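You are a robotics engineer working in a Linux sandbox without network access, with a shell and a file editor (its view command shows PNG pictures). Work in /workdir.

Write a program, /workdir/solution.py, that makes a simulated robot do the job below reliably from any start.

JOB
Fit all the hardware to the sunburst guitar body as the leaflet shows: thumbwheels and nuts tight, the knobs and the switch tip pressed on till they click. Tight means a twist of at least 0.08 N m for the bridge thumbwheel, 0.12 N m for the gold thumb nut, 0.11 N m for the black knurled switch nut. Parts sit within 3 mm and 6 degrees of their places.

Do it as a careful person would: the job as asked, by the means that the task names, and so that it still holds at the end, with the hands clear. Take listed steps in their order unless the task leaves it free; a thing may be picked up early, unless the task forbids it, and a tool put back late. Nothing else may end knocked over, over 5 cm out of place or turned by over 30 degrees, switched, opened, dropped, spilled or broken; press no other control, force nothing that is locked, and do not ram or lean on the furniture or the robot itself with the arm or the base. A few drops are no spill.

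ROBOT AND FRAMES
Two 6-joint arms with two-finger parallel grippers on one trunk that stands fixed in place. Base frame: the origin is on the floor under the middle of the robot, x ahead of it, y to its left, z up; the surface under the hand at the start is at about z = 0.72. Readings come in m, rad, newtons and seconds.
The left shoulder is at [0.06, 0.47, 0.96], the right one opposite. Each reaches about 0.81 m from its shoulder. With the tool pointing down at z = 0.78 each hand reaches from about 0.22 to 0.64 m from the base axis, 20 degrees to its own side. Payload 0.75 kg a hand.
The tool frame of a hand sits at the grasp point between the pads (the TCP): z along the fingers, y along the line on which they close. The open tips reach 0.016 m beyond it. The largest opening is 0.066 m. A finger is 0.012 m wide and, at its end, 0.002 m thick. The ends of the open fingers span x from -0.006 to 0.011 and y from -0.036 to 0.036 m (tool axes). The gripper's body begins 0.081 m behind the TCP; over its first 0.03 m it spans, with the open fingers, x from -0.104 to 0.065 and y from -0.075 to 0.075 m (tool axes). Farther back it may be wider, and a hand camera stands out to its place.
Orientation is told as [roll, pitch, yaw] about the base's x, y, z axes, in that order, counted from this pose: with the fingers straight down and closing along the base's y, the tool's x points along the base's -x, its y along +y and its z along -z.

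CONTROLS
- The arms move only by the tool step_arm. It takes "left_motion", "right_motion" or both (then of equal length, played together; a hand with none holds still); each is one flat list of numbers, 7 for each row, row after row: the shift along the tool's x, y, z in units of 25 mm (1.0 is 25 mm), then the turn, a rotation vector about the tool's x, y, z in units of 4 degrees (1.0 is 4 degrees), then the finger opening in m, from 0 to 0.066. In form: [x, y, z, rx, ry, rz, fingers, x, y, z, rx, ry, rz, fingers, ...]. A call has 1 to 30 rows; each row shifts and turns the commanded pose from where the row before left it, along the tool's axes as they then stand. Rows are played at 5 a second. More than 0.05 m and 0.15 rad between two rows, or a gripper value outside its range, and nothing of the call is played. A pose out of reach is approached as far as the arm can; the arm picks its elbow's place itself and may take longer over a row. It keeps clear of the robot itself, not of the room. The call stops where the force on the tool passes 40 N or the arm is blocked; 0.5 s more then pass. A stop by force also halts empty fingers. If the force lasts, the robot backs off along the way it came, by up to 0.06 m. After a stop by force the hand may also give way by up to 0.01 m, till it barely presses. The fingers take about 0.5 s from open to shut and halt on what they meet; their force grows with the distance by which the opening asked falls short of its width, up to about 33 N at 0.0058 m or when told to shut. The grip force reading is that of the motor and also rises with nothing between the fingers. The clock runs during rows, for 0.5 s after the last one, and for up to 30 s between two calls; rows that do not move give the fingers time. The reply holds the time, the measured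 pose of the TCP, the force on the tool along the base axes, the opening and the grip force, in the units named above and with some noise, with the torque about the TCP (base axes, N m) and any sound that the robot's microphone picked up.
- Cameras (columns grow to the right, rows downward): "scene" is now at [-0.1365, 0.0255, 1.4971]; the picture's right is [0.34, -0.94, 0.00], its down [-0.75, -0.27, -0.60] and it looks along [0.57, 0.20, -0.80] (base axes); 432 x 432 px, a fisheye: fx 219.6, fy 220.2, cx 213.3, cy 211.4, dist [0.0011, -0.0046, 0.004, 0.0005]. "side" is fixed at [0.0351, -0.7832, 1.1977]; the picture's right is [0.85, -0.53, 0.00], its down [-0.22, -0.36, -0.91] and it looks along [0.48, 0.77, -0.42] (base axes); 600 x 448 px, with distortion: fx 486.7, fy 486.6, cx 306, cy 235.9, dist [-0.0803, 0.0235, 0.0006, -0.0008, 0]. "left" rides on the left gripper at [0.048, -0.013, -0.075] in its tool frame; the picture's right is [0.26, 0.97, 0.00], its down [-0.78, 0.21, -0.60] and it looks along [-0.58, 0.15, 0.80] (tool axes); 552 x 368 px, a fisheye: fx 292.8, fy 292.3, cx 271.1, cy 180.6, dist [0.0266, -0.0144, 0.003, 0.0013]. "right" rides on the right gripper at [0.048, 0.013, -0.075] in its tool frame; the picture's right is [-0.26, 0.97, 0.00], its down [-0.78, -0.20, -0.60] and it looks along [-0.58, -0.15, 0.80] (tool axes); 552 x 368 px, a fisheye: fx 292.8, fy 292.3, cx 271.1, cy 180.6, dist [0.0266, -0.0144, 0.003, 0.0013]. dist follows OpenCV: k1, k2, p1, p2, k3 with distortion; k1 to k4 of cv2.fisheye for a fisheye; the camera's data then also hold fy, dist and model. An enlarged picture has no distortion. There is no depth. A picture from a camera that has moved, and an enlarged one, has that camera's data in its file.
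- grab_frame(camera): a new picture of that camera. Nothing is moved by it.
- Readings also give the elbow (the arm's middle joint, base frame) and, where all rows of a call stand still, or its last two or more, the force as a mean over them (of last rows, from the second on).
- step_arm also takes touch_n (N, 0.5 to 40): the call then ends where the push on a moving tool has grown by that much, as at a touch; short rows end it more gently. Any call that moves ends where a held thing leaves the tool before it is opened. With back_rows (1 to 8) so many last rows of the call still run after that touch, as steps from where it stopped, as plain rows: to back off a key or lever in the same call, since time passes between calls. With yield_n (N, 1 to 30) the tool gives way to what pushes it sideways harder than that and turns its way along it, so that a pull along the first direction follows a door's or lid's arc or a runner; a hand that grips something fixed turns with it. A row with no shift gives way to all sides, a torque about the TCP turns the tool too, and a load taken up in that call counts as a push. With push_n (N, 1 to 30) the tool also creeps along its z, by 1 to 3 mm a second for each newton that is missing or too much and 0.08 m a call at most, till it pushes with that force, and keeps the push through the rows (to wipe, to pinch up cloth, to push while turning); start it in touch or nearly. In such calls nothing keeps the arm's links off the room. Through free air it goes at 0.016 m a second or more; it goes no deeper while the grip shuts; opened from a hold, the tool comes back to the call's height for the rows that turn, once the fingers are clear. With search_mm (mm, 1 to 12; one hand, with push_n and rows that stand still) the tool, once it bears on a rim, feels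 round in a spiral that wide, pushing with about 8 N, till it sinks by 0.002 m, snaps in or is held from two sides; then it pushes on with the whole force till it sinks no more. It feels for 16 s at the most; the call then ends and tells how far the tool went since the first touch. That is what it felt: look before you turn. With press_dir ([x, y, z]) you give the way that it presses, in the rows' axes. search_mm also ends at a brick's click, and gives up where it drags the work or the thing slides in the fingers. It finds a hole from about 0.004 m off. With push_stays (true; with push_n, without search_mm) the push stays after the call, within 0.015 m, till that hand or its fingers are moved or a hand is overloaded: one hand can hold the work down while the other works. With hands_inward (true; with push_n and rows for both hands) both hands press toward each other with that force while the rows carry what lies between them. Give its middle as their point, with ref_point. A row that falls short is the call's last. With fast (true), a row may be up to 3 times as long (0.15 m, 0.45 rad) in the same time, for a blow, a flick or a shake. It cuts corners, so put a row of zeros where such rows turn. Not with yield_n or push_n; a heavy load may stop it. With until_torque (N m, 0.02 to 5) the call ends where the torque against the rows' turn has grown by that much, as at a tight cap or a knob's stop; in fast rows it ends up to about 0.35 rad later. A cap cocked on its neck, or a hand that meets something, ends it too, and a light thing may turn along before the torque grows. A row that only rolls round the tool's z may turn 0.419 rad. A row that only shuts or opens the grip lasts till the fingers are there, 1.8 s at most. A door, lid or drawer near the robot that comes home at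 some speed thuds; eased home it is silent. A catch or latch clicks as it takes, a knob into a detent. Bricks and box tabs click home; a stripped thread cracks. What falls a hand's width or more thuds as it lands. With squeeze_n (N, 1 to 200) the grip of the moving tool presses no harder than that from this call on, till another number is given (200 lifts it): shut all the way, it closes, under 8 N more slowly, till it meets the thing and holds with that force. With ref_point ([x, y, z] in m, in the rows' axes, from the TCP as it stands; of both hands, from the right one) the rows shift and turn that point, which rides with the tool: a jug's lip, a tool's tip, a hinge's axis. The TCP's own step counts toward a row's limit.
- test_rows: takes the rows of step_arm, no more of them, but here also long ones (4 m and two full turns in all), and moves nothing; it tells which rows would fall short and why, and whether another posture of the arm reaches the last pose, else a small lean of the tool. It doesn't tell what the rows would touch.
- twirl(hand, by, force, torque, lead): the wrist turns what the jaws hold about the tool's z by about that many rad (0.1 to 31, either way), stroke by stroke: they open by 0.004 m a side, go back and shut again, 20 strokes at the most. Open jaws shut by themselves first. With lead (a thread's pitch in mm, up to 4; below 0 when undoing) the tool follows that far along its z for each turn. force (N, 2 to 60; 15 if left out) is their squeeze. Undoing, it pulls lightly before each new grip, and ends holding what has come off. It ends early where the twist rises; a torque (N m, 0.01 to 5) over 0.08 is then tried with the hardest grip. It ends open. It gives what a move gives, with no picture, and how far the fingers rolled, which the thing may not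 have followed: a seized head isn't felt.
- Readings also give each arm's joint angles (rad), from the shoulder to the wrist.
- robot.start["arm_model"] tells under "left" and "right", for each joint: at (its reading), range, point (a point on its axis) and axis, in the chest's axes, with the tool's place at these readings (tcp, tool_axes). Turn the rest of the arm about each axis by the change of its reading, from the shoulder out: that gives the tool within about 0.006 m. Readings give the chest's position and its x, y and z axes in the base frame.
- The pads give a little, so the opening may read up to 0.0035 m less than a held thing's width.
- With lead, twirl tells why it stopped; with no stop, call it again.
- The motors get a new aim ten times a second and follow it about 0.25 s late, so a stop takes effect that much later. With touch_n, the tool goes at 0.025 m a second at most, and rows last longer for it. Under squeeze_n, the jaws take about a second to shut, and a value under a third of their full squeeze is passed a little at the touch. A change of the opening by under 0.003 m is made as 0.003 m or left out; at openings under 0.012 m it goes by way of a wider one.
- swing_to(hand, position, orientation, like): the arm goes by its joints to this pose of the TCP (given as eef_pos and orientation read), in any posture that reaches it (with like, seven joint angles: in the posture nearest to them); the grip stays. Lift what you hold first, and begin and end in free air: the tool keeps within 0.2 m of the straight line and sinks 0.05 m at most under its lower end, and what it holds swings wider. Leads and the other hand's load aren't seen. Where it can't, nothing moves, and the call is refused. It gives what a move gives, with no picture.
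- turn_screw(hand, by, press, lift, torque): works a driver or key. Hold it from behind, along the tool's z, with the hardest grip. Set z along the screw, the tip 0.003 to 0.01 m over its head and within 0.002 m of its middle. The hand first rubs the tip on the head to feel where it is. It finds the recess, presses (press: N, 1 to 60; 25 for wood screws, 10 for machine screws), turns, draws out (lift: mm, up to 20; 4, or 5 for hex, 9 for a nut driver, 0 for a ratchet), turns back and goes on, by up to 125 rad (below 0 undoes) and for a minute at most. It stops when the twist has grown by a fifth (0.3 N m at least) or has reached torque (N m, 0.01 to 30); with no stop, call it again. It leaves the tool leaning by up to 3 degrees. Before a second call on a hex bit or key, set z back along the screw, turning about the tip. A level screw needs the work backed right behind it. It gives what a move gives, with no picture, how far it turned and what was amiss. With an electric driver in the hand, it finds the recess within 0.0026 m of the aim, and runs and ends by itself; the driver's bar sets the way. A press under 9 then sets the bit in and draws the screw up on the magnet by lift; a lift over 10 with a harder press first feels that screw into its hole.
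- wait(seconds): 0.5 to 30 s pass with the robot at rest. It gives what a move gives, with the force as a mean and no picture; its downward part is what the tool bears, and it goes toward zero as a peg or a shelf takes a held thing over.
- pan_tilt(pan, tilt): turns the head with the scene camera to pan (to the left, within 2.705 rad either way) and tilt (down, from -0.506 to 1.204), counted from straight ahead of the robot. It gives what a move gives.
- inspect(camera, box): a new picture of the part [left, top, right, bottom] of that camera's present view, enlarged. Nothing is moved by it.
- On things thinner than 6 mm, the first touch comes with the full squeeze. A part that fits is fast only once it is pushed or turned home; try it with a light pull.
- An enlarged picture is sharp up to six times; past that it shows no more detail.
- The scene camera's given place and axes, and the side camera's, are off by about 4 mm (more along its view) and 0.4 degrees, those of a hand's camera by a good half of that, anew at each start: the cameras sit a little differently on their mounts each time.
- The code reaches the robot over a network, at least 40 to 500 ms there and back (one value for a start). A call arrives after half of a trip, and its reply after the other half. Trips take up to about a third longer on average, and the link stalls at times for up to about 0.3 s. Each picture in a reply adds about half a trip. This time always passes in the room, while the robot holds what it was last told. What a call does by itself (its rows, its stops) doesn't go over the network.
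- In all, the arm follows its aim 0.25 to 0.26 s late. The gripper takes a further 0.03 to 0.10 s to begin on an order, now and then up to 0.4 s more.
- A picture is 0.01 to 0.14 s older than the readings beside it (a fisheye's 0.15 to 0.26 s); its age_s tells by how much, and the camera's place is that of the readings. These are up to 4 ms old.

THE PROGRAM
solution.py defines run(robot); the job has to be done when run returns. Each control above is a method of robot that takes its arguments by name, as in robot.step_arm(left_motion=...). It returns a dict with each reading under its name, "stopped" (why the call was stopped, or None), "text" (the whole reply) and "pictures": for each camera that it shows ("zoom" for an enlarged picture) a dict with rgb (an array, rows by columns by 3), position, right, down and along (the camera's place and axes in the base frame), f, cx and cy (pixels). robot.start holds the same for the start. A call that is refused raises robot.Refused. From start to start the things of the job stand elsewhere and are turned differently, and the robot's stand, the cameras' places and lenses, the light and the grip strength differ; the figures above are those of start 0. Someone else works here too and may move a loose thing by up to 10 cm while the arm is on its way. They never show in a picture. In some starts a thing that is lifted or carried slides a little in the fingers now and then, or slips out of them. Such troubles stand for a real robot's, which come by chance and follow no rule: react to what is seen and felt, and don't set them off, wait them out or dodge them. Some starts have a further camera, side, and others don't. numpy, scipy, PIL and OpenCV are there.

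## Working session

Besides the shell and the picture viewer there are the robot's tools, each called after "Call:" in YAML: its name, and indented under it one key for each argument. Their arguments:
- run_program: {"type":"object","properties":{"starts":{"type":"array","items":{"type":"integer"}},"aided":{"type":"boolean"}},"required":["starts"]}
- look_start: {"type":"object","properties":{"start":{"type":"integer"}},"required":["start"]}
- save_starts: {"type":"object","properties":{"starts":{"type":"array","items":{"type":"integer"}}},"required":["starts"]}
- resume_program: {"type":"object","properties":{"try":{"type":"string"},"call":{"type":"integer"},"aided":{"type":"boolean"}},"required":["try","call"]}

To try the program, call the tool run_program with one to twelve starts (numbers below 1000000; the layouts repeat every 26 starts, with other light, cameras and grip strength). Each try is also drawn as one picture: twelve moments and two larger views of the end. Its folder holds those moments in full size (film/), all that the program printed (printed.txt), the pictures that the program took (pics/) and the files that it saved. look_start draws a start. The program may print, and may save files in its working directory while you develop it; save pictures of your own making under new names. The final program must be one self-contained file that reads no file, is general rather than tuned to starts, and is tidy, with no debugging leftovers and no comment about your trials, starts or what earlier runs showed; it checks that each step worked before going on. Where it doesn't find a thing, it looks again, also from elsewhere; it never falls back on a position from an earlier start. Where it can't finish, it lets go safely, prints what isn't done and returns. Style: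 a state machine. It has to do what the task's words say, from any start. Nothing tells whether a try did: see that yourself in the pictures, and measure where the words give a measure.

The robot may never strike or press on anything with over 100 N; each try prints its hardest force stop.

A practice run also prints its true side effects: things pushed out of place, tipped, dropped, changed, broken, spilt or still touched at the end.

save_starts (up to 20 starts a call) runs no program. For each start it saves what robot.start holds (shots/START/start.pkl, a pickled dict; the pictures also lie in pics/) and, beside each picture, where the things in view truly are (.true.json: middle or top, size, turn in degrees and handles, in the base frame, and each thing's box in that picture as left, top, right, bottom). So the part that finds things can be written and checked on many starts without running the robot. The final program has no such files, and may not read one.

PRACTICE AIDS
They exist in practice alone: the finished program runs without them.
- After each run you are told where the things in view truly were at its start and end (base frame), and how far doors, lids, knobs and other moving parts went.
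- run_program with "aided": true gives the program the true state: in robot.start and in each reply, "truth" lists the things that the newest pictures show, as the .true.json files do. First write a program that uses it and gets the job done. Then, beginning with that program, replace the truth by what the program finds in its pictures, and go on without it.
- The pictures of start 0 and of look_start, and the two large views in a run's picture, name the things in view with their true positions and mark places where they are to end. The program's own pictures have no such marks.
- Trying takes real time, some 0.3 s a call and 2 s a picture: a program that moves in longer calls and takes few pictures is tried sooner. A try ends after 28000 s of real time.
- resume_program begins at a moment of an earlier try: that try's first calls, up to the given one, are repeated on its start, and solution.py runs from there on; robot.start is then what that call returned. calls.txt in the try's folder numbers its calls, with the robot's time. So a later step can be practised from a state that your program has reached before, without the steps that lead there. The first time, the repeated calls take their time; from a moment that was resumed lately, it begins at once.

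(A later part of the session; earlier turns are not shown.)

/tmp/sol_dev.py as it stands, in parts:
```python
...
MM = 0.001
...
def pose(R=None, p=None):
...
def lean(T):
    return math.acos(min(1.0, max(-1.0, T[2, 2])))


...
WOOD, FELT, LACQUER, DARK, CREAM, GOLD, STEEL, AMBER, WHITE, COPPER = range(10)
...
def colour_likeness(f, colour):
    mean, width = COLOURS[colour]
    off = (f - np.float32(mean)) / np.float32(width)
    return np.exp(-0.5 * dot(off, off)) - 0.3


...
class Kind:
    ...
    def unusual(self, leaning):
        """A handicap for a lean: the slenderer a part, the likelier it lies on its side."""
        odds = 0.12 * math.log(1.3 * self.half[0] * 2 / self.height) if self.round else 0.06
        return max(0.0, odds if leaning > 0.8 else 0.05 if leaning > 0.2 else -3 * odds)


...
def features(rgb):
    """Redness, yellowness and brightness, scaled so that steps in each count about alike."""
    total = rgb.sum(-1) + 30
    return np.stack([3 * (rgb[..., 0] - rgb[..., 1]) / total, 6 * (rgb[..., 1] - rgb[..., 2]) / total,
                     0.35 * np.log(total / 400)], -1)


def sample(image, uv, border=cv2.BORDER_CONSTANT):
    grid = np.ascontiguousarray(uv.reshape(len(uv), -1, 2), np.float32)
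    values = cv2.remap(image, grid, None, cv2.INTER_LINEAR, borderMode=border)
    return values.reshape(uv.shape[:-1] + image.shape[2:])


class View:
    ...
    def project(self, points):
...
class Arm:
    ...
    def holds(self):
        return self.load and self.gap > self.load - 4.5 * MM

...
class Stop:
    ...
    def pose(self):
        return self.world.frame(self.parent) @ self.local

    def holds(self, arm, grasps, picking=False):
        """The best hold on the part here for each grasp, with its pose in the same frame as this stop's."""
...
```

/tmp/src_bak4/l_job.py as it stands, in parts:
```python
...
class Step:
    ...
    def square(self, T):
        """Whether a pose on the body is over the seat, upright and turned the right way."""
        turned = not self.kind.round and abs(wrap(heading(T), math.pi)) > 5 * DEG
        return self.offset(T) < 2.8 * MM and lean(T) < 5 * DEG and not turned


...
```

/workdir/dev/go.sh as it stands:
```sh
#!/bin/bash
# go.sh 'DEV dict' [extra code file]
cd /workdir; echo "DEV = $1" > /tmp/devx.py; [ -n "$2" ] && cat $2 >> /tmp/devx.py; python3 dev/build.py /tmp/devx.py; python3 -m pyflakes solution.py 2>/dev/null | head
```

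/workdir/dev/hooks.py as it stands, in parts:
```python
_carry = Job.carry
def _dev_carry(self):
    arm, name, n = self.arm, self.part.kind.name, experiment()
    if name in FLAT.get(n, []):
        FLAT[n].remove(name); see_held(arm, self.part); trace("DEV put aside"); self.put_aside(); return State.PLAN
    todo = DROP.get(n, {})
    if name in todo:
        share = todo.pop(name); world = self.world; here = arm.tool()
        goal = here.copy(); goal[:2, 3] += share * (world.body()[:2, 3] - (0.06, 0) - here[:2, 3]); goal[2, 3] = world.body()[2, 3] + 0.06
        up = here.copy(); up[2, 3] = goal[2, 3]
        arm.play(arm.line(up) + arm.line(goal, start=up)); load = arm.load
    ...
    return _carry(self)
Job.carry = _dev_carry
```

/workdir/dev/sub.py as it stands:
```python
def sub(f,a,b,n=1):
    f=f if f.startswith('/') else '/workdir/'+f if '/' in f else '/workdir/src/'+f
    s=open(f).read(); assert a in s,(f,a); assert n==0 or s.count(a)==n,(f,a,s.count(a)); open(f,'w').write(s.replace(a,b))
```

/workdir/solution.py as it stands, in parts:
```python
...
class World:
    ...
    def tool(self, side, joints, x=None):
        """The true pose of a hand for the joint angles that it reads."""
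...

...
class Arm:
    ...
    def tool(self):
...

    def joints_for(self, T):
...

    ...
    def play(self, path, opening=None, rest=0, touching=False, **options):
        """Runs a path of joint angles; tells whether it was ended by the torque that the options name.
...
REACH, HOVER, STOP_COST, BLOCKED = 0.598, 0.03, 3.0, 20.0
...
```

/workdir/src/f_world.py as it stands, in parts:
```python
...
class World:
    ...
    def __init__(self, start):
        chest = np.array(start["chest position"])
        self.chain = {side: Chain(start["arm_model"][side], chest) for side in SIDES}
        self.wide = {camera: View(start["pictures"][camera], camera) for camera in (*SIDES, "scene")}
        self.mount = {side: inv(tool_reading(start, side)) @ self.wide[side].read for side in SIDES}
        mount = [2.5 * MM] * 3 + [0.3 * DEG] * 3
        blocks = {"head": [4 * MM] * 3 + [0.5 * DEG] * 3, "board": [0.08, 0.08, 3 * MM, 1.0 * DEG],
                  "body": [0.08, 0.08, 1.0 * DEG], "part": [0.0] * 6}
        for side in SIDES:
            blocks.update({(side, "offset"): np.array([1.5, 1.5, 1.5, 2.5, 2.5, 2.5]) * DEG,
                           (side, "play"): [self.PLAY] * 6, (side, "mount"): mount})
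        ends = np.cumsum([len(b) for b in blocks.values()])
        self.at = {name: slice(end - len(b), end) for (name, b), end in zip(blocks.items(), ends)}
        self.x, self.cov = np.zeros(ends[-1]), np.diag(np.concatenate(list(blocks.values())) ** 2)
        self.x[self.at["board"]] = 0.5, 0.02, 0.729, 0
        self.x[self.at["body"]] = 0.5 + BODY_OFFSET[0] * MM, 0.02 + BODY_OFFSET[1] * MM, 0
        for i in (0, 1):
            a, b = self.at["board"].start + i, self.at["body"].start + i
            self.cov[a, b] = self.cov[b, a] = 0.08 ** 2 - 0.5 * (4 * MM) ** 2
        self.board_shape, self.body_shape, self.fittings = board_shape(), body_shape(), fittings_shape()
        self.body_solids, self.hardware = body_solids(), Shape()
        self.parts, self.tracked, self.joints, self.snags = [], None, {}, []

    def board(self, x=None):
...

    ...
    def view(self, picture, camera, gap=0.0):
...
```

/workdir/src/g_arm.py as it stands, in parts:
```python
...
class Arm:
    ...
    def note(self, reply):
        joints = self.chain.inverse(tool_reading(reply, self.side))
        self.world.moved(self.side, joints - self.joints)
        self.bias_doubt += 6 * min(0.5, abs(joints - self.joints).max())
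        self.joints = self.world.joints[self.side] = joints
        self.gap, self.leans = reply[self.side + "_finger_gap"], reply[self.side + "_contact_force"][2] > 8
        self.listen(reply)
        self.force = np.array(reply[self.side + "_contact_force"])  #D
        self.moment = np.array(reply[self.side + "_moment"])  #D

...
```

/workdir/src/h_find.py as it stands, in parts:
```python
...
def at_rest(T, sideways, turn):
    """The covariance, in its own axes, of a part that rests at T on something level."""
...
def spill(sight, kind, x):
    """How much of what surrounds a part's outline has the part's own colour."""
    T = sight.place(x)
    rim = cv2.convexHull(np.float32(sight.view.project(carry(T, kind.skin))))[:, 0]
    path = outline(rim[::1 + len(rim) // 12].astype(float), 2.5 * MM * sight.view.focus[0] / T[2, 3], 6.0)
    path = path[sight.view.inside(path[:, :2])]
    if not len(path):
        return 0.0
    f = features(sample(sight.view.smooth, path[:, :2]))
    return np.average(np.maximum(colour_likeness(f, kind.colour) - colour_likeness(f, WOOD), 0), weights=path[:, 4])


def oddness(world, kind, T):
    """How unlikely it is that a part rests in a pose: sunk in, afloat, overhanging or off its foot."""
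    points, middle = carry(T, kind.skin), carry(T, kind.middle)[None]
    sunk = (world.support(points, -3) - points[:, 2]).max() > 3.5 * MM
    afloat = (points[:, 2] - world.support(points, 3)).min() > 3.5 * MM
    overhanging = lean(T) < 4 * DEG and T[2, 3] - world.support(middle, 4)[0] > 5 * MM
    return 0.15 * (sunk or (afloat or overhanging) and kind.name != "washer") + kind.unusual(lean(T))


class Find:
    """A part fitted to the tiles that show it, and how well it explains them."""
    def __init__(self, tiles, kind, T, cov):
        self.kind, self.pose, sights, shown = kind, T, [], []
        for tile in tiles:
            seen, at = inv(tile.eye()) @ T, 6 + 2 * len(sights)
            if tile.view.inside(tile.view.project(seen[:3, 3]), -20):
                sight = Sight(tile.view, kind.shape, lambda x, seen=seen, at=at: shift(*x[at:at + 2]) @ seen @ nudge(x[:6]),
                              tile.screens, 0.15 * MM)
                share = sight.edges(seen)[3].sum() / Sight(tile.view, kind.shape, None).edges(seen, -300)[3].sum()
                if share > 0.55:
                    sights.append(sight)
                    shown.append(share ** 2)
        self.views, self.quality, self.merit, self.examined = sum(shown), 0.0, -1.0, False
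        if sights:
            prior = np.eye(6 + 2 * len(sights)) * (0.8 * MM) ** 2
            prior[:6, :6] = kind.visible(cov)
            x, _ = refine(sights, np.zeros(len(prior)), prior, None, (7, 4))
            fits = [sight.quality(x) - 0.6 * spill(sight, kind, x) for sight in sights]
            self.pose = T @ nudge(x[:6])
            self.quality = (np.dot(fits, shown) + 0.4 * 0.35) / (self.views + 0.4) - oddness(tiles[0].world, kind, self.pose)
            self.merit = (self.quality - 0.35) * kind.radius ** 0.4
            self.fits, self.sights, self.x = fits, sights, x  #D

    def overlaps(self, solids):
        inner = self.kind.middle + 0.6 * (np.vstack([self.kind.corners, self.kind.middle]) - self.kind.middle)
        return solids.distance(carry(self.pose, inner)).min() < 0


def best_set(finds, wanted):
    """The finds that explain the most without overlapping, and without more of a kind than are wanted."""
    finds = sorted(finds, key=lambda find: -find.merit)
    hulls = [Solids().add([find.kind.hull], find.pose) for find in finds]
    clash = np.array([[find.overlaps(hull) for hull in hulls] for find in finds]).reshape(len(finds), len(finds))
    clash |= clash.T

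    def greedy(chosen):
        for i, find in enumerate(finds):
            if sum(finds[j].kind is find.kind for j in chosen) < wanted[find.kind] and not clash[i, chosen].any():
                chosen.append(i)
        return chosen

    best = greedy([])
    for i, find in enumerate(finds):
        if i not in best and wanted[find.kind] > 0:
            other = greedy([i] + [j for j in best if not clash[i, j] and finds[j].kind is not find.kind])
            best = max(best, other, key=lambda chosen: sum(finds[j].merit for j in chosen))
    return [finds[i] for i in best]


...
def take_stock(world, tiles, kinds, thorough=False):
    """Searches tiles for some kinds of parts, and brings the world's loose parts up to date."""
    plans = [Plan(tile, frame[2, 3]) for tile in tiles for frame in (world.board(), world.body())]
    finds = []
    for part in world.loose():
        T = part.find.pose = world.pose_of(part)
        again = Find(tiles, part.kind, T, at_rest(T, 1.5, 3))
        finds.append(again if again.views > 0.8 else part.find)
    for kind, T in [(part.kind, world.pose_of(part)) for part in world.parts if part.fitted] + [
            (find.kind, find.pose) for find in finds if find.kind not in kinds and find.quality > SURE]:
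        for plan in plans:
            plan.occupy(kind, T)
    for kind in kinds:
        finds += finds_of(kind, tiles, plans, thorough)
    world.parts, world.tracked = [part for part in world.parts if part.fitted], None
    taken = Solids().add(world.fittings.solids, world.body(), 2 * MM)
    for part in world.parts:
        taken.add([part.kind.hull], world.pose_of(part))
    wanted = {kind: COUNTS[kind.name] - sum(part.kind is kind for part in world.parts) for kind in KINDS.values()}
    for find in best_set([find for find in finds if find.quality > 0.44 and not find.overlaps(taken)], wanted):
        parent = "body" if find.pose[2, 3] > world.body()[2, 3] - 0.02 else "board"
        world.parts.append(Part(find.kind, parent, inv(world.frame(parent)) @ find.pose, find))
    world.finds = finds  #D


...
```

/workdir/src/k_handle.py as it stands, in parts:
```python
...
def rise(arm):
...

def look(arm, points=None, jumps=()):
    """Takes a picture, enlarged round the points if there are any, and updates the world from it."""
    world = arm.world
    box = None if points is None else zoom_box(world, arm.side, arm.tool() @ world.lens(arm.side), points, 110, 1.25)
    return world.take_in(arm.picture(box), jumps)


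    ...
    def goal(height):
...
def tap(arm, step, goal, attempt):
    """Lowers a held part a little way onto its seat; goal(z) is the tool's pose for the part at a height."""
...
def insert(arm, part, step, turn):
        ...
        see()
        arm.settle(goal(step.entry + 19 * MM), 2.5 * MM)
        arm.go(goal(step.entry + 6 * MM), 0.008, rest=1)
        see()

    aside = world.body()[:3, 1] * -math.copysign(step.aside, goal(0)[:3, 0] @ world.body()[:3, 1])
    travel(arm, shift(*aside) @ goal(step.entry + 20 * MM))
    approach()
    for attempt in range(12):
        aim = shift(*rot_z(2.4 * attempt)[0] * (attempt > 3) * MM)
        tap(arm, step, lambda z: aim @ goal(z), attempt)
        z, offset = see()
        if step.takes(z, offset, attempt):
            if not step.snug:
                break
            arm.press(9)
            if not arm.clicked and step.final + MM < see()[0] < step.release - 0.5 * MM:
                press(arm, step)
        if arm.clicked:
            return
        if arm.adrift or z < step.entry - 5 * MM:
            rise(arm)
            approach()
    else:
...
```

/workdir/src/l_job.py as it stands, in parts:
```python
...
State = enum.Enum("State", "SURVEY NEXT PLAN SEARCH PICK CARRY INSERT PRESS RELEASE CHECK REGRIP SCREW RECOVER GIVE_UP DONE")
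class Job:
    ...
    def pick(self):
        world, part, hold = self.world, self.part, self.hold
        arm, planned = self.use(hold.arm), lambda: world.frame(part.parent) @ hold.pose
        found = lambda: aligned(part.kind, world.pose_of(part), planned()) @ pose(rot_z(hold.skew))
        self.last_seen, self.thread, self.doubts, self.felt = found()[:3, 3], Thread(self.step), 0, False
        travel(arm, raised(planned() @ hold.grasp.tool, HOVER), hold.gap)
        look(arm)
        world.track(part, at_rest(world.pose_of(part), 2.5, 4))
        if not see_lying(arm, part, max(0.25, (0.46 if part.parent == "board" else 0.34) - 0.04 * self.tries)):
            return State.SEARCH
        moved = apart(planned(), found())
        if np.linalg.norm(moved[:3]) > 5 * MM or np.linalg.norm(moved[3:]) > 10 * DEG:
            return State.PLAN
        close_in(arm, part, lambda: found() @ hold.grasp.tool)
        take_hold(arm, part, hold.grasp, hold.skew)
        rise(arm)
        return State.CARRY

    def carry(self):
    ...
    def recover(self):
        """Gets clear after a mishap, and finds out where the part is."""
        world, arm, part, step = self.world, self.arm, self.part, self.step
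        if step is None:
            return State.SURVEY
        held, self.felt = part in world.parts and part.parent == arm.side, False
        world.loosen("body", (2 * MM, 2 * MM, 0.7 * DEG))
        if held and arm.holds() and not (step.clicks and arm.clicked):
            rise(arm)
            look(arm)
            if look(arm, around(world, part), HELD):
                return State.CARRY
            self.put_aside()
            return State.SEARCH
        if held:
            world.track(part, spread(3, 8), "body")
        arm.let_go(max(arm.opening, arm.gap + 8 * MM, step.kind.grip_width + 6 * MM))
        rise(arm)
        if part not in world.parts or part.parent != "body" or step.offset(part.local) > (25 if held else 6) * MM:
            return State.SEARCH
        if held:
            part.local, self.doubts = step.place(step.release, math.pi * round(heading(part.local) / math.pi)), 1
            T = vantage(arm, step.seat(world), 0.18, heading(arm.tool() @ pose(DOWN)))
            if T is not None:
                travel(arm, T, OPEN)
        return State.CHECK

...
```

View /tmp/m1.png

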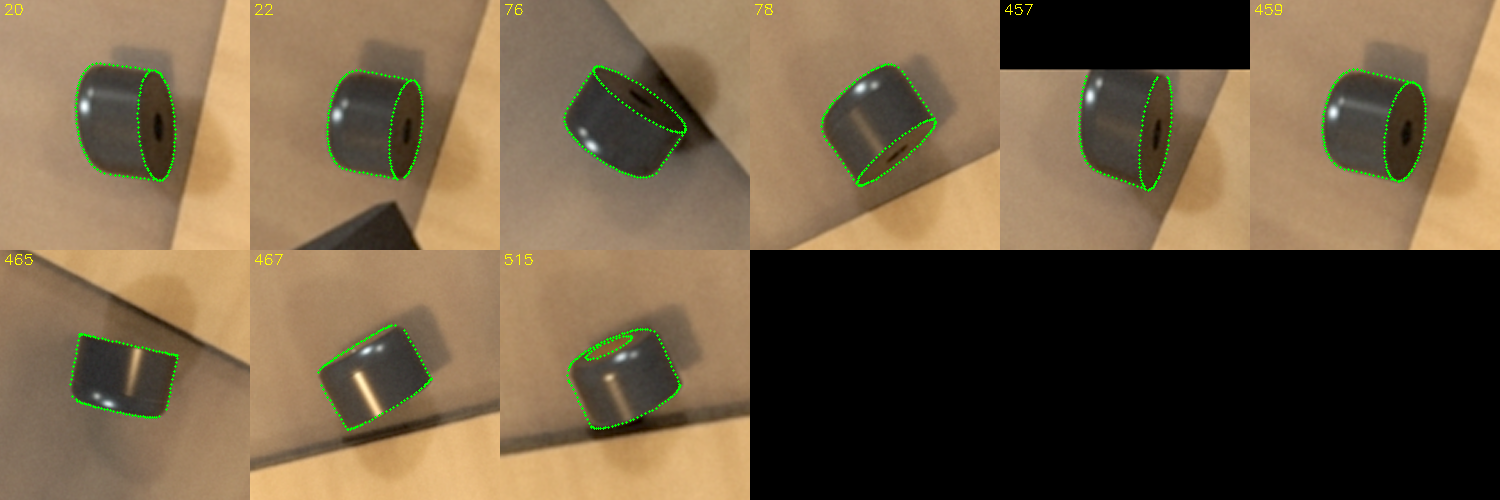

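```bash
cd /workdir; cat > /tmp/e4.py <<'EOF'
exec(open('/workdir/dev/sub.py').read())
sub('h_find.py','''    return 0.15 * (sunk or (afloat or overhanging) and kind.name != "washer") + kind.unusual(lean(T))
''','''    fallen = points[:, 2].min() < world.board()[2, 3] - 4 * MM
    return 0.15 * (sunk or (afloat or overhanging) and kind.name != "washer") + kind.unusual(lean(T)) * (0.5 if fallen else 1)
''')
sub('h_find.py','''    f = features(sample(sight.view.smooth, path[:, :2]))
    return np.average(np.maximum(colour_likeness(f, kind.colour) - colour_likeness(f, WOOD), 0), weights=path[:, 4])
''','''    f = features(sample(sight.view.smooth, path[:, :2]))
    own = np.median(features(sample(sight.view.smooth, sight.view.project(carry(T, (kind.skin + kind.middle) / 2)))), 0)
    alike = np.exp(-0.5 * np.square((f[..., 2] - own[..., 2]) / 0.2))
    return np.average(alike * np.maximum(colour_likeness(f, kind.colour) - colour_likeness(f, WOOD), 0), weights=path[:, 4])
''')
sub('h_find.py','''        self.views, self.quality, self.merit, self.examined = sum(shown), 0.0, -1.0, False
''','''        self.views, self.quality, self.examined = sum(shown), 0.0, False
''')
sub('h_find.py','''            self.merit = (self.quality - 0.35) * kind.radius ** 0.4
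            self.fits, self.sights, self.x = fits, sights, x  #D
''','''            self.fits, self.sights, self.x = fits, sights, x  #D

    def merit(self):
        return (self.quality - 0.35) * self.kind.radius ** 0.4

    def after(self, earlier):
        """This find, with what was known of the same part before, unless the part has plainly gone."""
        if self.views < 0.8:
            return earlier
        if self.quality > 0.3:
            self.quality = np.average([self.quality, earlier.quality], weights=[self.views, min(earlier.views, 1.5)])
        return self
''')
sub('h_find.py','key=lambda find: -find.merit)','key=lambda find: -find.merit())')
sub('h_find.py','sum(finds[j].merit for j in chosen)','sum(finds[j].merit() for j in chosen)')
sub('h_find.py','''        again = Find(tiles, part.kind, T, at_rest(T, 1.5, 3))
        finds.append(again if again.views > 0.8 else part.find)
''','''        finds.append(Find(tiles, part.kind, T, at_rest(T, 1.5, 3)).after(part.find))
''')
sub('h_find.py','''    for find in best_set([find for find in finds if find.quality > 0.44 and not find.overlaps(taken)], wanted):
''','''    least = lambda find: 0.39 + 0.06 * sum(np.linalg.norm(find.pose[:3, 3] - point) < 0.012 for point in world.misses)
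    for find in best_set([find for find in finds if find.quality > least(find) and not find.overlaps(taken)], wanted):
''')
sub('f_world.py','self.parts, self.tracked, self.joints, self.snags = [], None, {}, []','self.parts, self.tracked, self.joints, self.snags, self.misses = [], None, {}, [], []')
sub('l_job.py','''- 0.04 * self.tries)):
            return State.SEARCH
''','''- 0.04 * self.tries)):
            world.misses += [self.last_seen] * bool(part.find.quality < 0.5)
            return State.SEARCH
''')
sub('k_handle.py','''        tap(arm, step, lambda z: aim @ goal(z), attempt)
''','''        try:
            tap(arm, step, lambda z: aim @ goal(z), attempt)
        except Mishap:
            if not (step.pitch and arm.holds()):
                raise
''')
EOF
python3 /tmp/e4.py; python3 /tmp/t4.py | cut -c1-80; grep -B6 -A12 "MISHAP INSERT stopped.*force" runs/028_*/log.txt | grep -v "update\|picture" | cut -c11-260 | head -60
```

```text
20 views 1.00 q 0.66 match 0.77 fit 0.88 spill 0.07 odd 0.04 [-0.28 -0.06 -0.07 
22 views 0.95 q 0.59 match 0.71 fit 0.80 spill 0.07 odd 0.04 [ 0.14 -0.06 -0.05 
76 views 1.00 q 0.49 match 0.72 fit 0.72 spill 0.20 odd 0.04 [-0.03 -0.36 -0.04 
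78 views 1.00 q 0.55 match 0.62 fit 0.74 spill 0.07 odd 0.04 [-0.21  0.08 -0.05 
457 views 0.72 q 0.65 match 0.80 fit 0.89 spill 0.01 odd 0.04 [-0.31 -0.19 -0.02
459 views 1.00 q 0.57 match 0.69 fit 0.76 spill 0.08 odd 0.04 [ 0.34 -0.16 -0.07
465 views 1.00 q 0.43 match 0.53 fit 0.58 spill 0.09 odd 0.04 [ -0.15  -1.19  -0
467 views 1.00 q 0.40 match 0.40 fit 0.51 spill 0.05 odd 0.04 [ 0.46  0.3  -0.12
515 views 1.00 q 0.47 match 0.48 fit 0.60 spill 0.04 odd 0.04 [ 0.75  0.43 -0.06
tart18/log.txt-STATUS xyz [-1.1  2.9 25.4] axis [ 0.3 -0.5] yaw 30.2 q 0.814
tart18/log.txt-L t 1099 rows 2 miss [ 1.1 -1.8  0.4 -5.  -5.4  2.7] F [-4.2  3.6  1.2] Mz 0.02 gap 14.9 grip 24   
tart18/log.txt-L t 1101 rows 6 touch [ 0.4 -0.4  1.3 -1.  -3.  -1.2] F [-4.5  4.  -1.4] Mz -0.05 gap 14.9 grip 24.3 stopped in row 7 (left hand): the force on the tool passed its limit at 40 N (the readings are from after the stop); the commanded pos
tart18/log.txt:MISHAP INSERT stopped in row 7 (left hand): the force on the tool passed its limit at 40 N (the readings are from after the stop); the commanded pose is now the measured one
tart18/log.txt-STATE RECOVER thumb nut tries 3 real 2532 cpu 64.1 pic 235
tart18/log.txt-L t 1103 rows 5 miss [ -7.8   2.7 -29.3  26.3  40.5  -9.2] F [  8.9  -6.3 -20.5] Mz -0.01 gap 14.9 grip 24.5   
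tart18/log.txt-STATE CARRY thumb nut tries 3 real 2544 cpu 64.4 pic 237
tart18/log.txt-HELD 14.9 [  0.1  -0.1   0.3  20.  -13.5  -8. ] 0.789
tart18/log.txt-WAY goal 8.88 0 [ 41.1 149.2  21.3]
tart18/log.txt-STATE INSERT thumb nut tries 3 real 2547 cpu 64.5 pic 238
tart18/log.txt-L t 1105 rows 5 miss [ -0.9  -0.1 -20.   18.4  12.9  44.9] F [-6.7  6.6 -4.4] Mz -0.09 gap 14.9 grip 24.8 stopped in row 5 (left hand): the force on the tool passed its limit at 40 N (the readings are from after the stop); the commande
tart18/log.txt:MISHAP INSERT stopped in row 5 (left hand): the force on the tool passed its limit at 40 N (the readings are from after the stop); the commanded pose is now the measured one
tart18/log.txt-STATE RECOVER thumb nut tries 4 real 2553 cpu 64.5 pic 238
tart18/log.txt-L t 1107 rows 5 miss [  4.2  -4.8  25.3 -29.  -34.   -0.5] F [-2.   2.4 -1.1] Mz -0.06 gap 0 grip 17.7 stopped in row 6 (left hand): the held thing left the tool; the commanded pose is now the measured one  
tart18/log.txt-MISHAP RECOVER stopped in row 6 (left hand): the held thing left the tool; the commanded pose is now the measured one
tart18/log.txt-STATE RECOVER thumb nut tries 5 real 2559 cpu 64.5 pic 238
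tart18/log.txt-L t 1108 rows 0 touch  F [-1.5  1.9 -1.5] Mz -0.06 gap 22 grip 0.1   
tart18/log.txt-L t 1110 rows 5 miss [  2.7  -0.8  23.  -23.4 -34.3  -5.5] F [ 1.8 -2.5 -2.8] Mz -0.04 gap 22 grip 0   
tart18/log.txt-L t 1114 rows 16 miss [ 2.  -0.1  3.5 -3.8 -4.8 -2.9] F [ 1.5 -1.8  1.3] Mz -0.05 gap 65.5 grip 0   
tart18/log.txt-L t 1115 rows 1 miss [ 0.6  0.1  0.7 -1.5 -4.1  0.5] F [ 1.5 -0.8  2.4] Mz -0.04 gap 65.5 grip 0   
tart18/log.txt-STATE CHECK thumb nut tries 5 real 2567 cpu 64.5 pic 238

tart25/log.txt-STATUS xyz [ 0.5  1.1 13.5] axis [0.3 0.2] yaw 18.2 q 0.863
tart25/log.txt-L t 3537 rows 1 miss [ 1.9 -1.9 -0.5 -7.1 -6.7  4.7] F [ 2.4 -3.2  0.9] Mz 0.06 gap 15.4 grip 33.4   
tart25/log.txt-L t 3539 rows 6 touch [ 0.6 -0.5  1.2  1.4 -4.7 -4.5] F [-1.3  0.4  0.6] Mz 0.00 gap 15.4 grip 33.3 stopped in row 3 (left hand): the force on the tool passed its limit at 40 N (the readings are from after the stop); the commanded pose
tart25/log.txt:MISHAP INSERT stopped in row 3 (left hand): the force on the tool passed its limit at 40 N (the readings are from after the stop); the commanded pose is now the measured one
tart25/log.txt-STATE RECOVER switch nut tries 3 real 8939 cpu 838 pic 730
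tart25/log.txt-L t 3541 rows 5 miss [ 0.9  0.1  3.7 -9.1 -4.1 -3.7] F [ 1.8 -1.6 -3.6] Mz -0.04 gap 15.4 grip 33.2   
tart25/log.txt-STATE CARRY switch nut tries 3 real 8948 cpu 839 pic 732
```

```bash
cd /workdir; python3 - <<'EOF'
import glob,re,numpy as np
F=[]
for f in glob.glob('runs/028_*/log.txt')+glob.glob('runs/026_*/log.txt'):
    for l in open(f):
        m=re.match(r'[LR] t \S+ rows \d+ miss \[(.*?)\] F \[(.*?)\]',l)
        if m and 'stopped' not in l: F.append(np.r_[np.array(m.group(1).split(),float)[:3],np.array(m.group(2).split(),float)])
F=np.array(F); print(len(F),np.percentile(F[:,5],[0,.05,.2,1,50,99,99.8,99.95,100]))
print(F[abs(F[:,5])>7].round(1)[:40])
EOF
grep -n "STATE\|MISHAP" runs/028_start18/log.txt | awk '/switch tip/{f=1} f' | cut -c1-120 | head -30
```

```text
9492 [-20.5     -6.4     -5.9     -5.2      1.       3.7     16.3     25.4527
  27.    ]
[[  1.1   1.7   0.1   2.1   1.2   7.9]
 [ -0.9   0.2  -1.4  -1.2   3.3   7.8]
 [ -0.   -1.   -2.4  -6.    6.7  12.8]
 [ -1.3   0.4  -2.8   4.4  -2.4   7.2]
 [  0.1  -1.1  -2.4   0.3  -1.6   9.5]
 [ -7.8   2.7 -29.3   8.9  -6.3 -20.5]
 [  1.    0.4   0.6  -3.1  -2.7   7.5]
 [  0.6  -0.1   2.7  -5.7  -1.5   8.5]
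 [  1.1   0.1   2.3  -6.5  -2.7  13.9]
 [  1.3   0.3   2.1  -8.4  -3.8  15.6]
 [  1.7   0.3   2.3  -8.7  -2.4  16.3]
 [  2.2   0.5   2.2  -2.1  -1.7  16.3]
 [  2.1   0.5   2.1  -1.8  -1.6  15.8]
 [  2.1   0.5   2.   -1.7  -0.3  17.5]
 [  1.9   0.5   2.   -1.2   1.2  15.6]
 [  2.1   0.6   2.   -1.6  -1.2  16.4]
 [  1.9   0.6   2.1   0.2  -1.   15.4]
 [  2.4   0.4   2.4  -7.8  -3.1  23. ]
 [  2.1   0.4   2.1   0.1  -0.1  19.2]
 [  1.8   0.5   2.1   1.9   1.8  15.5]
 [  1.6   0.7   2.    2.6   1.7  16.7]
 [  1.7   0.5   1.8   1.8   0.6  17.9]
 [  1.7   0.5   1.7   1.4   0.1  18.8]
 [  1.6   0.5   1.8   1.8   1.3  19.5]
 [  1.8   0.5   1.7   0.1  -1.7  21.6]
 [  1.9   0.4   2.1   2.4   2.5  20.4]
 [  1.9   0.5   2.1   2.6   0.5  21.9]
 [  2.1   0.5   2.    0.3  -0.7  25.3]
 [  2.2   0.5   1.9  -0.7  -0.3  26.3]
 [  2.2   0.5   1.9   0.    1.8  25.9]
 [  2.2   0.4   1.9   0.9   1.6  25. ]
 [  2.1   0.5   1.9   3.5   0.2  26.2]
 [  2.1   0.5   1.9   4.3   1.4  26.7]
 [  1.9   0.3   1.9   2.8   2.4  27. ]
 [ -0.1  -0.6  -3.5   6.3   5.3  -8. ]]
3556:STATE PLAN switch tip tries 0 real 8640 cpu 302 pic 617
3575:STATE PICK switch tip tries 1 real 8667 cpu 305 pic 621
3603:STATE CARRY switch tip tries 1 real 8698 cpu 306 pic 626
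3623:STATE PLAN switch tip tries 1 real 8737 cpu 307 pic 629
3625:STATE PICK switch tip tries 2 real 8738 cpu 308 pic 629
3635:STATE PLAN switch tip tries 2 real 8752 cpu 308 pic 631
3637:STATE PICK switch tip tries 3 real 8752 cpu 308 pic 631
3658:STATE CARRY switch tip tries 3 real 8780 cpu 309 pic 635
3678:STATE PLAN switch tip tries 3 real 8813 cpu 310 pic 638
3680:STATE PICK switch tip tries 4 real 8813 cpu 310 pic 638
3701:STATE CARRY switch tip tries 4 real 8834 cpu 311 pic 642
3707:STATE INSERT switch tip tries 4 real 8836 cpu 311 pic 643
4024:MISHAP INSERT the part does not find its seat
4025:STATE RECOVER switch tip tries 5 real 9710 cpu 321 pic 719
4033:STATE CARRY switch tip tries 5 real 9728 cpu 321 pic 721
4040:STATE INSERT switch tip tries 5 real 9733 cpu 321 pic 722
4147:STATE PRESS switch tip tries 5 real 10105 cpu 326 pic 746
4148:STATE RELEASE switch tip tries 5 real 10105 cpu 326 pic 746
4152:STATE CHECK switch tip tries 5 real 10132 cpu 326 pic 746
4161:STATE NEXT switch tip tries 5 real 10136 cpu 326 pic 748
```

```bash
cd /workdir; sed -n 3701,4150p runs/028_start18/log.txt | grep -E "STATUS|push|HELD|WAY|heard" | cut -c1-175 | sed 's/stopped in row.*//' | awk '{$1=$1};1' | head -90
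```

```text
HELD 9 [-0.8 0.1 -0.3 1.1 15. -0.6] 0.801
WAY goal 2.97 0 [ 86.2 -90.9 20.5]
STATUS xyz [ 0.1 0.5 40.9] axis [-0.3 -0.5] yaw 29.8 q 0.638
STATUS xyz [ 1.6 0.1 31.3] axis [-0.5 -0.3] yaw 30.1 q 0.645
STATUS xyz [-1.4 -0.4 21.4] axis [0.4 0.1] yaw 29.9 q 0.675
R t 2958 rows 0 touch F [ 1.2 0.7 10.6] Mz 0.00 gap 9 grip 23.8 {'push': 9}
STATUS xyz [-1.4 -0.4 21.4] axis [0.4 0.1] yaw 29.9 q 0.66
R t 2963 rows 0 touch F [ 0.1 -0.3 1.1] Mz 0.01 gap 9 grip 24.2 {'push': 1}
STATUS xyz [-4.6 -1.9 37.8] axis [1.1 0.5] yaw 29.9 q 0.594
STATUS xyz [-0.9 -0.9 26.3] axis [0. 0.4] yaw 29.8 q 0.588
STATUS xyz [-0.7 -1.2 21.4] axis [0.4 0. ] yaw 29.6 q 0.626
R t 2981 rows 0 touch F [ 0.4 0.4 11.5] Mz 0.02 gap 9 grip 24.4 {'push': 9}
STATUS xyz [-0.6 -1.4 21.3] axis [0.4 0.1] yaw 29.5 q 0.606
R t 2986 rows 0 touch F [0.5 0.5 0.7] Mz 0.01 gap 9 grip 24.2 {'push': 1}
STATUS xyz [-5.4 -3.8 39. ] axis [1.1 0.5] yaw 29.9 q 0.635
STATUS xyz [ 0.8 0.7 29.3] axis [-0.2 -0. ] yaw 29.8 q 0.659
STATUS xyz [-0.1 -0.1 21.1] axis [ 0.4 -0.1] yaw 30.1 q 0.643
R t 3004 rows 0 touch F [-3.6 -1.3 9.8] Mz 0.00 gap 9 grip 23.9 {'push': 9}
STATUS xyz [-0.2 0.1 21. ] axis [ 0.4 -0.1] yaw 29.8 q 0.638
R t 3010 rows 0 touch F [1.1 0.2 2.2] Mz 0.00 gap 9 grip 23.8 {'push': 1}
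STATUS xyz [-3.7 -2.6 36.8] axis [1.4 0.5] yaw 29.8 q 0.685
STATUS xyz [ 0.6 0.1 30. ] axis [-0.4 -0.1] yaw 30.2 q 0.631
STATUS xyz [-1. -0.3 21.4] axis [0.5 0.1] yaw 29.7 q 0.568
R t 3027 rows 0 touch F [-0.3 0. 10.9] Mz 0.01 gap 8.8 grip 23.5 {'push': 9}
STATUS xyz [-1. -0.4 21.3] axis [0.6 0.1] yaw 29.8 q 0.579
R t 3032 rows 0 touch F [1.3 0.8 0.8] Mz 0.00 gap 8.8 grip 23.2 {'push': 1}
STATUS xyz [-6. -1. 38.5] axis [1.7 0.6] yaw 29.6 q 0.658
STATUS xyz [-0.3 -0.1 31.4] axis [-0.3 -0.1] yaw 30.4 q 0.639
STATUS xyz [-1.9 -0.1 21. ] axis [-0.1 0.1] yaw 29.9 q 0.552
STATUS xyz [ 0.3 -0.7 21.2] axis [0.4 0.1] yaw 29.5 q 0.624
R t 3055 rows 0 touch F [-3.2 -2.6 11. ] Mz 0.03 gap 8.8 grip 23.9 {'push': 9}
STATUS xyz [ 0.4 -0.6 21.1] axis [0.5 0.1] yaw 29.6 q 0.645
R t 3060 rows 0 touch F [1.3 0.2 3.5] Mz 0.05 gap 8.8 grip 24.3 {'push': 1}
STATUS xyz [-4.4 -3.5 39.2] axis [1.6 1. ] yaw 29.7 q 0.698
STATUS xyz [ 0.3 1.3 30.9] axis [-0.3 -0.3] yaw 30.1 q 0.669
STATUS xyz [-1.5 -1.9 21.1] axis [0.3 0.1] yaw 29.8 q 0.436
STATUS xyz [-1.6 0.1 21. ] axis [0.2 0.3] yaw 30.2 q 0.501
R t 3083 rows 0 touch F [-4.2 -2.5 10.6] Mz 0.02 gap 8.8 grip 23.7 {'push': 9}
STATUS xyz [-1.6 0. 20.8] axis [0.3 0.3] yaw 30.1 q 0.484
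R t 3088 rows 0 touch F [-0.2 0. 2.7] Mz 0.04 gap 8.8 grip 23.9 {'push': 1}
STATUS xyz [-4.9 -0.1 38.3] axis [1.3 0.4] yaw 29.9 q 0.709
STATUS xyz [-1. -0.9 30.7] axis [-0.1 0.1] yaw 30.3 q 0.737
STATUS xyz [ 0.3 -0.9 20.9] axis [ 0.3 -0.3] yaw 29.7 q 0.594
R t 3106 rows 0 touch F [ 3.2 2.3 10.1] Mz 0.00 gap 8.8 grip 24 {'push': 9}
STATUS xyz [ 0.2 -1. 20.9] axis [ 0.3 -0.2] yaw 29.6 q 0.596
R t 3110 rows 0 touch F [6.4 5. 3.8] Mz -0.02 gap 8.8 grip 24 {'push': 1}
STATUS xyz [-3.8 -4.1 39.1] axis [1.7 0.6] yaw 29.6 q 0.705
STATUS xyz [-1.6 -1.5 27.5] axis [-0.1 0.1] yaw 30 q 0.669
STATUS xyz [-1.8 -0.4 21. ] axis [-0.2 -0.1] yaw 30.1 q 0.463
STATUS xyz [ 0. -0.3 21. ] axis [0.1 0.2] yaw 29.7 q 0.526
R t 3135 rows 0 touch F [ 0.7 0.4 11.2] Mz -0.01 gap 8.8 grip 24.2 {'push': 9}
STATUS xyz [-0. -0.3 20.9] axis [-0. 0.2] yaw 29.8 q 0.531
R t 3140 rows 0 touch F [6.1 3.8 4.9] Mz 0.00 gap 8.8 grip 24 {'push': 1}
STATUS xyz [-4.9 -2.8 38.3] axis [0.7 0.8] yaw 30 q 0.724
STATUS xyz [-0.7 0.5 29. ] axis [-0.1 -0. ] yaw 29.9 q 0.727
STATUS xyz [-1.2 -1.8 20.8] axis [0.4 0.1] yaw 29.8 q 0.385
HELD 8.8 [ -1.3 -0.2 1.3 -6.4 -67.4 3.5] 0.66
WAY goal 4.74 0 [ 86.2 -90.9 20.5]
STATUS xyz [ 1.4 -0.9 43.4] axis [-0.2 0.2] yaw 59.7 q 0.948
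STATUS xyz [-0.2 -0.9 25.9] axis [0. 0.4] yaw 60.1 q 0.969
STATUS xyz [-0.7 -0.9 21.8] axis [-0.1 0.7] yaw 60.5 q 0.898
R t 3174 rows 0 touch F [-3.6 -2.6 10. ] Mz -0.04 gap 8.8 grip 24.1 {'push': 9}
STATUS xyz [-0.8 -1. 21.8] axis [-0. 0.8] yaw 60.6 q 0.906
R t 3178 rows 0 touch F [-2.4 -2.2 2.2] Mz 0.01 gap 8.8 grip 24.2 {'push': 1}
STATUS xyz [-3.2 -4.4 38.5] axis [0.7 1.4] yaw 60.4 q 1.03
STATUS xyz [-0.3 0.6 27.9] axis [-0.1 -0. ] yaw 60.2 q 1.06
STATUS xyz [-0.7 -0.2 21.8] axis [-0. 0.5] yaw 60.4 q 0.998
R t 3197 rows 0 touch F [-4.2 -1.6 10.9] Mz -0.02 gap 8.8 grip 23.6 {'push': 9}
STATUS xyz [-1. -0.5 21.6] axis [0. 0.7] yaw 60.5 q 1.01
R t 3202 rows 0 touch F [3.7 3.2 3.2] Mz -0.04 gap 8.8 grip 24 {'push': 1}
STATUS xyz [-4.6 -4.3 38.9] axis [1.3 1.9] yaw 60.6 q 1.03
STATUS xyz [ 0.3 -0.5 29.2] axis [-0.1 0. ] yaw 60 q 1.07
STATUS xyz [-0.4 -0.4 21.3] axis [-0.7 0.5] yaw 60.3 q 0.982
R t 3220 rows 0 touch F [ 4.4 2.4 10.8] Mz 0.05 gap 8.8 grip 24.1 {'push': 9}
STATUS xyz [ 0.6 -0. 17.2] axis [-1.1 0.3] yaw 60.3 q 0.891
R t 3227 rows 0 touch F [-1. 0.3 14.8] Mz 0.00 gap 8.8 grip 23.7 {'push': 14} heard: snap
R t 3231 rows 0 touch F [8.5 5.4 3.8] Mz -0.01 gap 8.8 grip 24.1 {'push': 1}
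```

```bash
cd /workdir; cat > /tmp/e5.py <<'EOF'
exec(open('/workdir/dev/sub.py').read())
sub('g_arm.py','reply[self.side + "_contact_force"][2] > 8','abs(reply[self.side + "_contact_force"][2]) > 8')
sub('k_handle.py','for attempt in range(12):','for attempt in range(7 if step.snug else 12):')
EOF
python3 /tmp/e5.py; awk '/STATE PLAN switch nut/{f=1} /STATE NEXT switch nut/{f=0} f' runs/028_start23/log.txt | grep -E "STATE|MISHAP|STROKE|NUT|CHECK|^PLAN" | cut -c1-150 | head -90
```

```text
STATE PLAN switch nut tries 0 real 7892 cpu 394 pic 594
PLAN switch nut right from board [-125.5 -315.9    0.2] lean 0.72 cost 0.0442 17.5 tilt 0 exact True skew 0 gap 28.3 arc 0
STATE PICK switch nut tries 1 real 7893 cpu 395 pic 594
STATE CARRY switch nut tries 1 real 7923 cpu 395 pic 598
STATE PLAN switch nut tries 1 real 7948 cpu 396 pic 601
PLAN switch nut left from body [-100. -160.    0.] lean 0 cost 1.85 14.4 tilt 34 exact True skew 0 gap 28.3 arc 0
STATE PICK switch nut tries 2 real 7950 cpu 397 pic 601
STATE CARRY switch nut tries 2 real 7997 cpu 397 pic 605
STATE INSERT switch nut tries 2 real 7999 cpu 398 pic 606
STROKE 82.7 of 84 free turns 0.23 strain 0 z 7.17 seen [7.4 7.4]
STATE RELEASE switch nut tries 2 real 8047 cpu 398 pic 612
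STATE CHECK switch nut tries 2 real 8056 cpu 398 pic 612
CHECK switch nut seen True q 0.686 xyz [-0.2  0.7  8.3] axis [-0.4 -0.4] yaw 0.206 fastened False
STATE REGRIP switch nut tries 3 real 8064 cpu 399 pic 614
PLAN switch nut left from body [ 86.  -90.2   8.3] lean 0.599 cost 12.4 14.4 tilt 40 exact True skew 0 gap 24.3 arc 90
STATE SCREW switch nut tries 3 real 8102 cpu 400 pic 618
STROKE 88.1 of 90 free turns 0.47 strain 0 z 6.93 seen [7.4 7.4]
STROKE 88 of 90 free turns 0.72 strain 0 z 6.68 seen [7.4 7.4]
NUT [-0.3 -0.   7.3] q 0.66
STROKE 88.9 of 90 free turns 0.97 strain 0 z 6.43 seen [7.4 7.4 7.3]
MISHAP SCREW the fingers closed on 1 mm, not on 16 mm
STATE RECOVER switch nut tries 4 real 8234 cpu 401 pic 620
STATE CHECK switch nut tries 4 real 8243 cpu 401 pic 620
CHECK switch nut seen True q 0.801 xyz [-0.3 -0.   7.2] axis [1.1 0.2] yaw -0.00216 fastened False
STATE REGRIP switch nut tries 5 real 8247 cpu 401 pic 622
PLAN switch nut left from body [ 85.9 -90.9   7.2] lean 1.09 cost 11.7 14.4 tilt 34 exact True skew 0 gap 24.3 arc 90
STATE SCREW switch nut tries 5 real 8271 cpu 402 pic 627
STROKE 88.2 of 90 free turns 1.21 strain 0 z 6.19 seen [7.4 7.4 7.3]
STROKE 88.2 of 90 free turns 1.46 strain 0 z 5.94 seen [7.4 7.4 7.3]
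NUT [-0.2 -0.1  6.6] q 0.697
STROKE 88.6 of 90 free turns 1.70 strain 0 z 6.30 seen [7.4 7.3 6.6]
STROKE 88.3 of 90 free turns 1.95 strain 0 z 6.05 seen [7.4 7.3 6.6]
NUT [-0.1  0.1  2.7] q 0.458
STROKE 89.2 of 90 free turns 2.19 strain 0 z 5.80 seen [7.3 6.6 2.7]
MISHAP SCREW the fingers closed on 0 mm, not on 16 mm
STATE RECOVER switch nut tries 6 real 8419 cpu 404 pic 631
STATE CHECK switch nut tries 6 real 8428 cpu 404 pic 631
CHECK switch nut seen True q 0.733 xyz [-0.3 -0.   6. ] axis [ 0.5 -0.1] yaw -9.7e-09 fastened False
STATE REGRIP switch nut tries 7 real 8435 cpu 404 pic 633
PLAN switch nut left from body [ 85.9 -90.9   6. ] lean 0.505 cost 10.6 14.4 tilt 34 exact True skew 0 gap 24.3 arc 102
STATE SCREW switch nut tries 7 real 8470 cpu 405 pic 638
STROKE 101 of 102 free turns 2.47 strain 0 z 5.52 seen [7.3 6.6 2.7]
STROKE 101 of 102 lost turns 2.76 strain 0 z 5.24 seen [7.3 6.6 2.7]
MISHAP SCREW stopped in row 15 (left hand): the held thing left the tool; the commanded pose is now the measured one
STATE RECOVER switch nut tries 8 real 8520 cpu 405 pic 638
STATE CHECK switch nut tries 8 real 8523 cpu 405 pic 638
CHECK switch nut seen True q 0.746 xyz [0.  0.1 5.4] axis [-0.3 -0.2] yaw -2.41e-05 fastened False
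STATE REGRIP switch nut tries 9 real 8527 cpu 406 pic 640
PLAN switch nut left from body [ 86.2 -90.8   5.4] lean 0.372 cost 10 14.4 tilt 34 exact True skew 0 gap 24.3 arc 102
STATE SCREW switch nut tries 9 real 8549 cpu 406 pic 644
STROKE 102 of 102 free turns 3.04 strain 0 z 4.96 seen [7.3 6.6 2.7]
STROKE 102 of 102 free turns 3.32 strain 0 z 4.68 seen [7.3 6.6 2.7]
NUT [ 0.1 -0.2  4.9] q 0.756
STROKE 102 of 102 free turns 3.61 strain 0 z 4.45 seen [6.6 2.7 4.9]
STROKE 102 of 102 free turns 3.89 strain 0 z 4.17 seen [6.6 2.7 4.9]
NUT [0.1 0.  4. ] q 0.723
STROKE 102 of 102 free turns 4.17 strain 0 z 3.74 seen [2.7 4.9 4. ]
STROKE 102 of 102 free turns 4.45 strain 0 z 3.46 seen [2.7 4.9 4. ]
NUT [0.  0.  3.5] q 0.7
STROKE 102 of 102 free turns 4.74 strain 0 z 3.23 seen [4.9 4.  3.5]
STROKE 102 of 102 free turns 5.02 strain 0 z 2.95 seen [4.9 4.  3.5]
NUT [0.  0.1 3. ] q 0.662
STROKE 102 of 102 free turns 5.30 strain 0 z 2.66 seen [4.  3.5 3. ]
NUT [-0.1  0.   2.7] q 0.612
STROKE 54.9 of 55 free turns 5.45 strain 0 z 2.56 seen [3.5 3.  2.7]
STROKE 54.8 of 55 free turns 5.61 strain 0 z 2.40 seen [3.5 3.  2.7]
STROKE 54.7 of 55 free turns 5.76 strain 0 z 2.25 seen [3.5 3.  2.7]
NUT [0.  0.1 2.2] q 0.628
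STROKE 54.7 of 55 free turns 5.91 strain 0 z 2.21 seen [3.  2.7 2.2]
STROKE 54.2 of 55 free turns 6.06 strain 0 z 2.21 seen [3.  2.7 2.2]
STROKE 27.1 of 55 stiff turns 6.14 strain 1 z 2.21 seen [3.  2.7 2.2]
NUT [-0.   0.1  2. ] q 0.628
STROKE 20.1 of 40 stiff turns 6.19 strain 2 z 2.14 seen [2.7 2.2 2. ]
STROKE 39.8 of 40 free turns 6.30 strain 2.2 z 2.14 seen [2.7 2.2 2. ]
STROKE 39.7 of 40 free turns 6.41 strain 2.4 z 2.14 seen [2.7 2.2 2. ]
STROKE 25.2 of 40 stiff turns 6.48 strain 3.4 z 2.14 seen [2.7 2.2 2. ]
STATE CHECK switch nut tries 9 real 9263 cpu 410 pic 658
CHECK switch nut seen True q 0.711 xyz [-0.2  0.2  2.3] axis [ 1.  -0.1] yaw -0.000333 fastened True
```

```bash
cd /workdir; cat > /tmp/e6.py <<'EOF'
exec(open('/workdir/dev/sub.py').read())
sub('l_job.py','''        if held and arm.holds() and not (step.clicks and arm.clicked):
            rise(arm)
            look(arm)
''','''        if held and arm.holds() and not (step.clicks and arm.clicked) and lifts(arm):
            look(arm)
''')
sub('k_handle.py','''def look(arm, points=None''','''def lifts(arm):
    """Raises a held part; tells whether it came along, and comes back if it is held fast."""
    low = arm.tool()
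    rise(arm)
    if arm.tool()[2, 3] > low[2, 3] + HOVER / 2:
        return True
    arm.play([arm.joints_for(low)], rest=1, touching=True)
    return False


def look(arm, points=None''')
EOF
python3 /tmp/e6.py
cat > /tmp/x.py <<'EOF'
FLAT={}
DROP={104:{"copper coil":0,"coil cover":0},107:{"bridge":0.2,"tailpiece":0},112:{"copper coil":0.5,"bridge":0.6,"coil cover":0.7},113:{"thumbwheel":0,"jack":0,"amber knob":0.1}}
CAP=1850
EOF
cat dev/hooks.py >> /tmp/x.py
dev/go.sh '{93:[2,12,13],100:[3,14,15],99:[0,1],101:[14,15,19],103:[12,13,14,15],129:[2,4],95:[17,14,15,11],97:[19,0,1],104:[7,11,19],107:[3,2,19],112:[7,3,11],113:[16,12,0]}' /tmp/x.py; grep -c "_dev_carry" solution.py; for s in 93 100 99 101 103 129 95 97 104 107 112 113; do echo -n "$((s%26)) "; done
```

```text
2773 lines
2
15 22 21 23 25 25 17 19 0 3 8 9 
```

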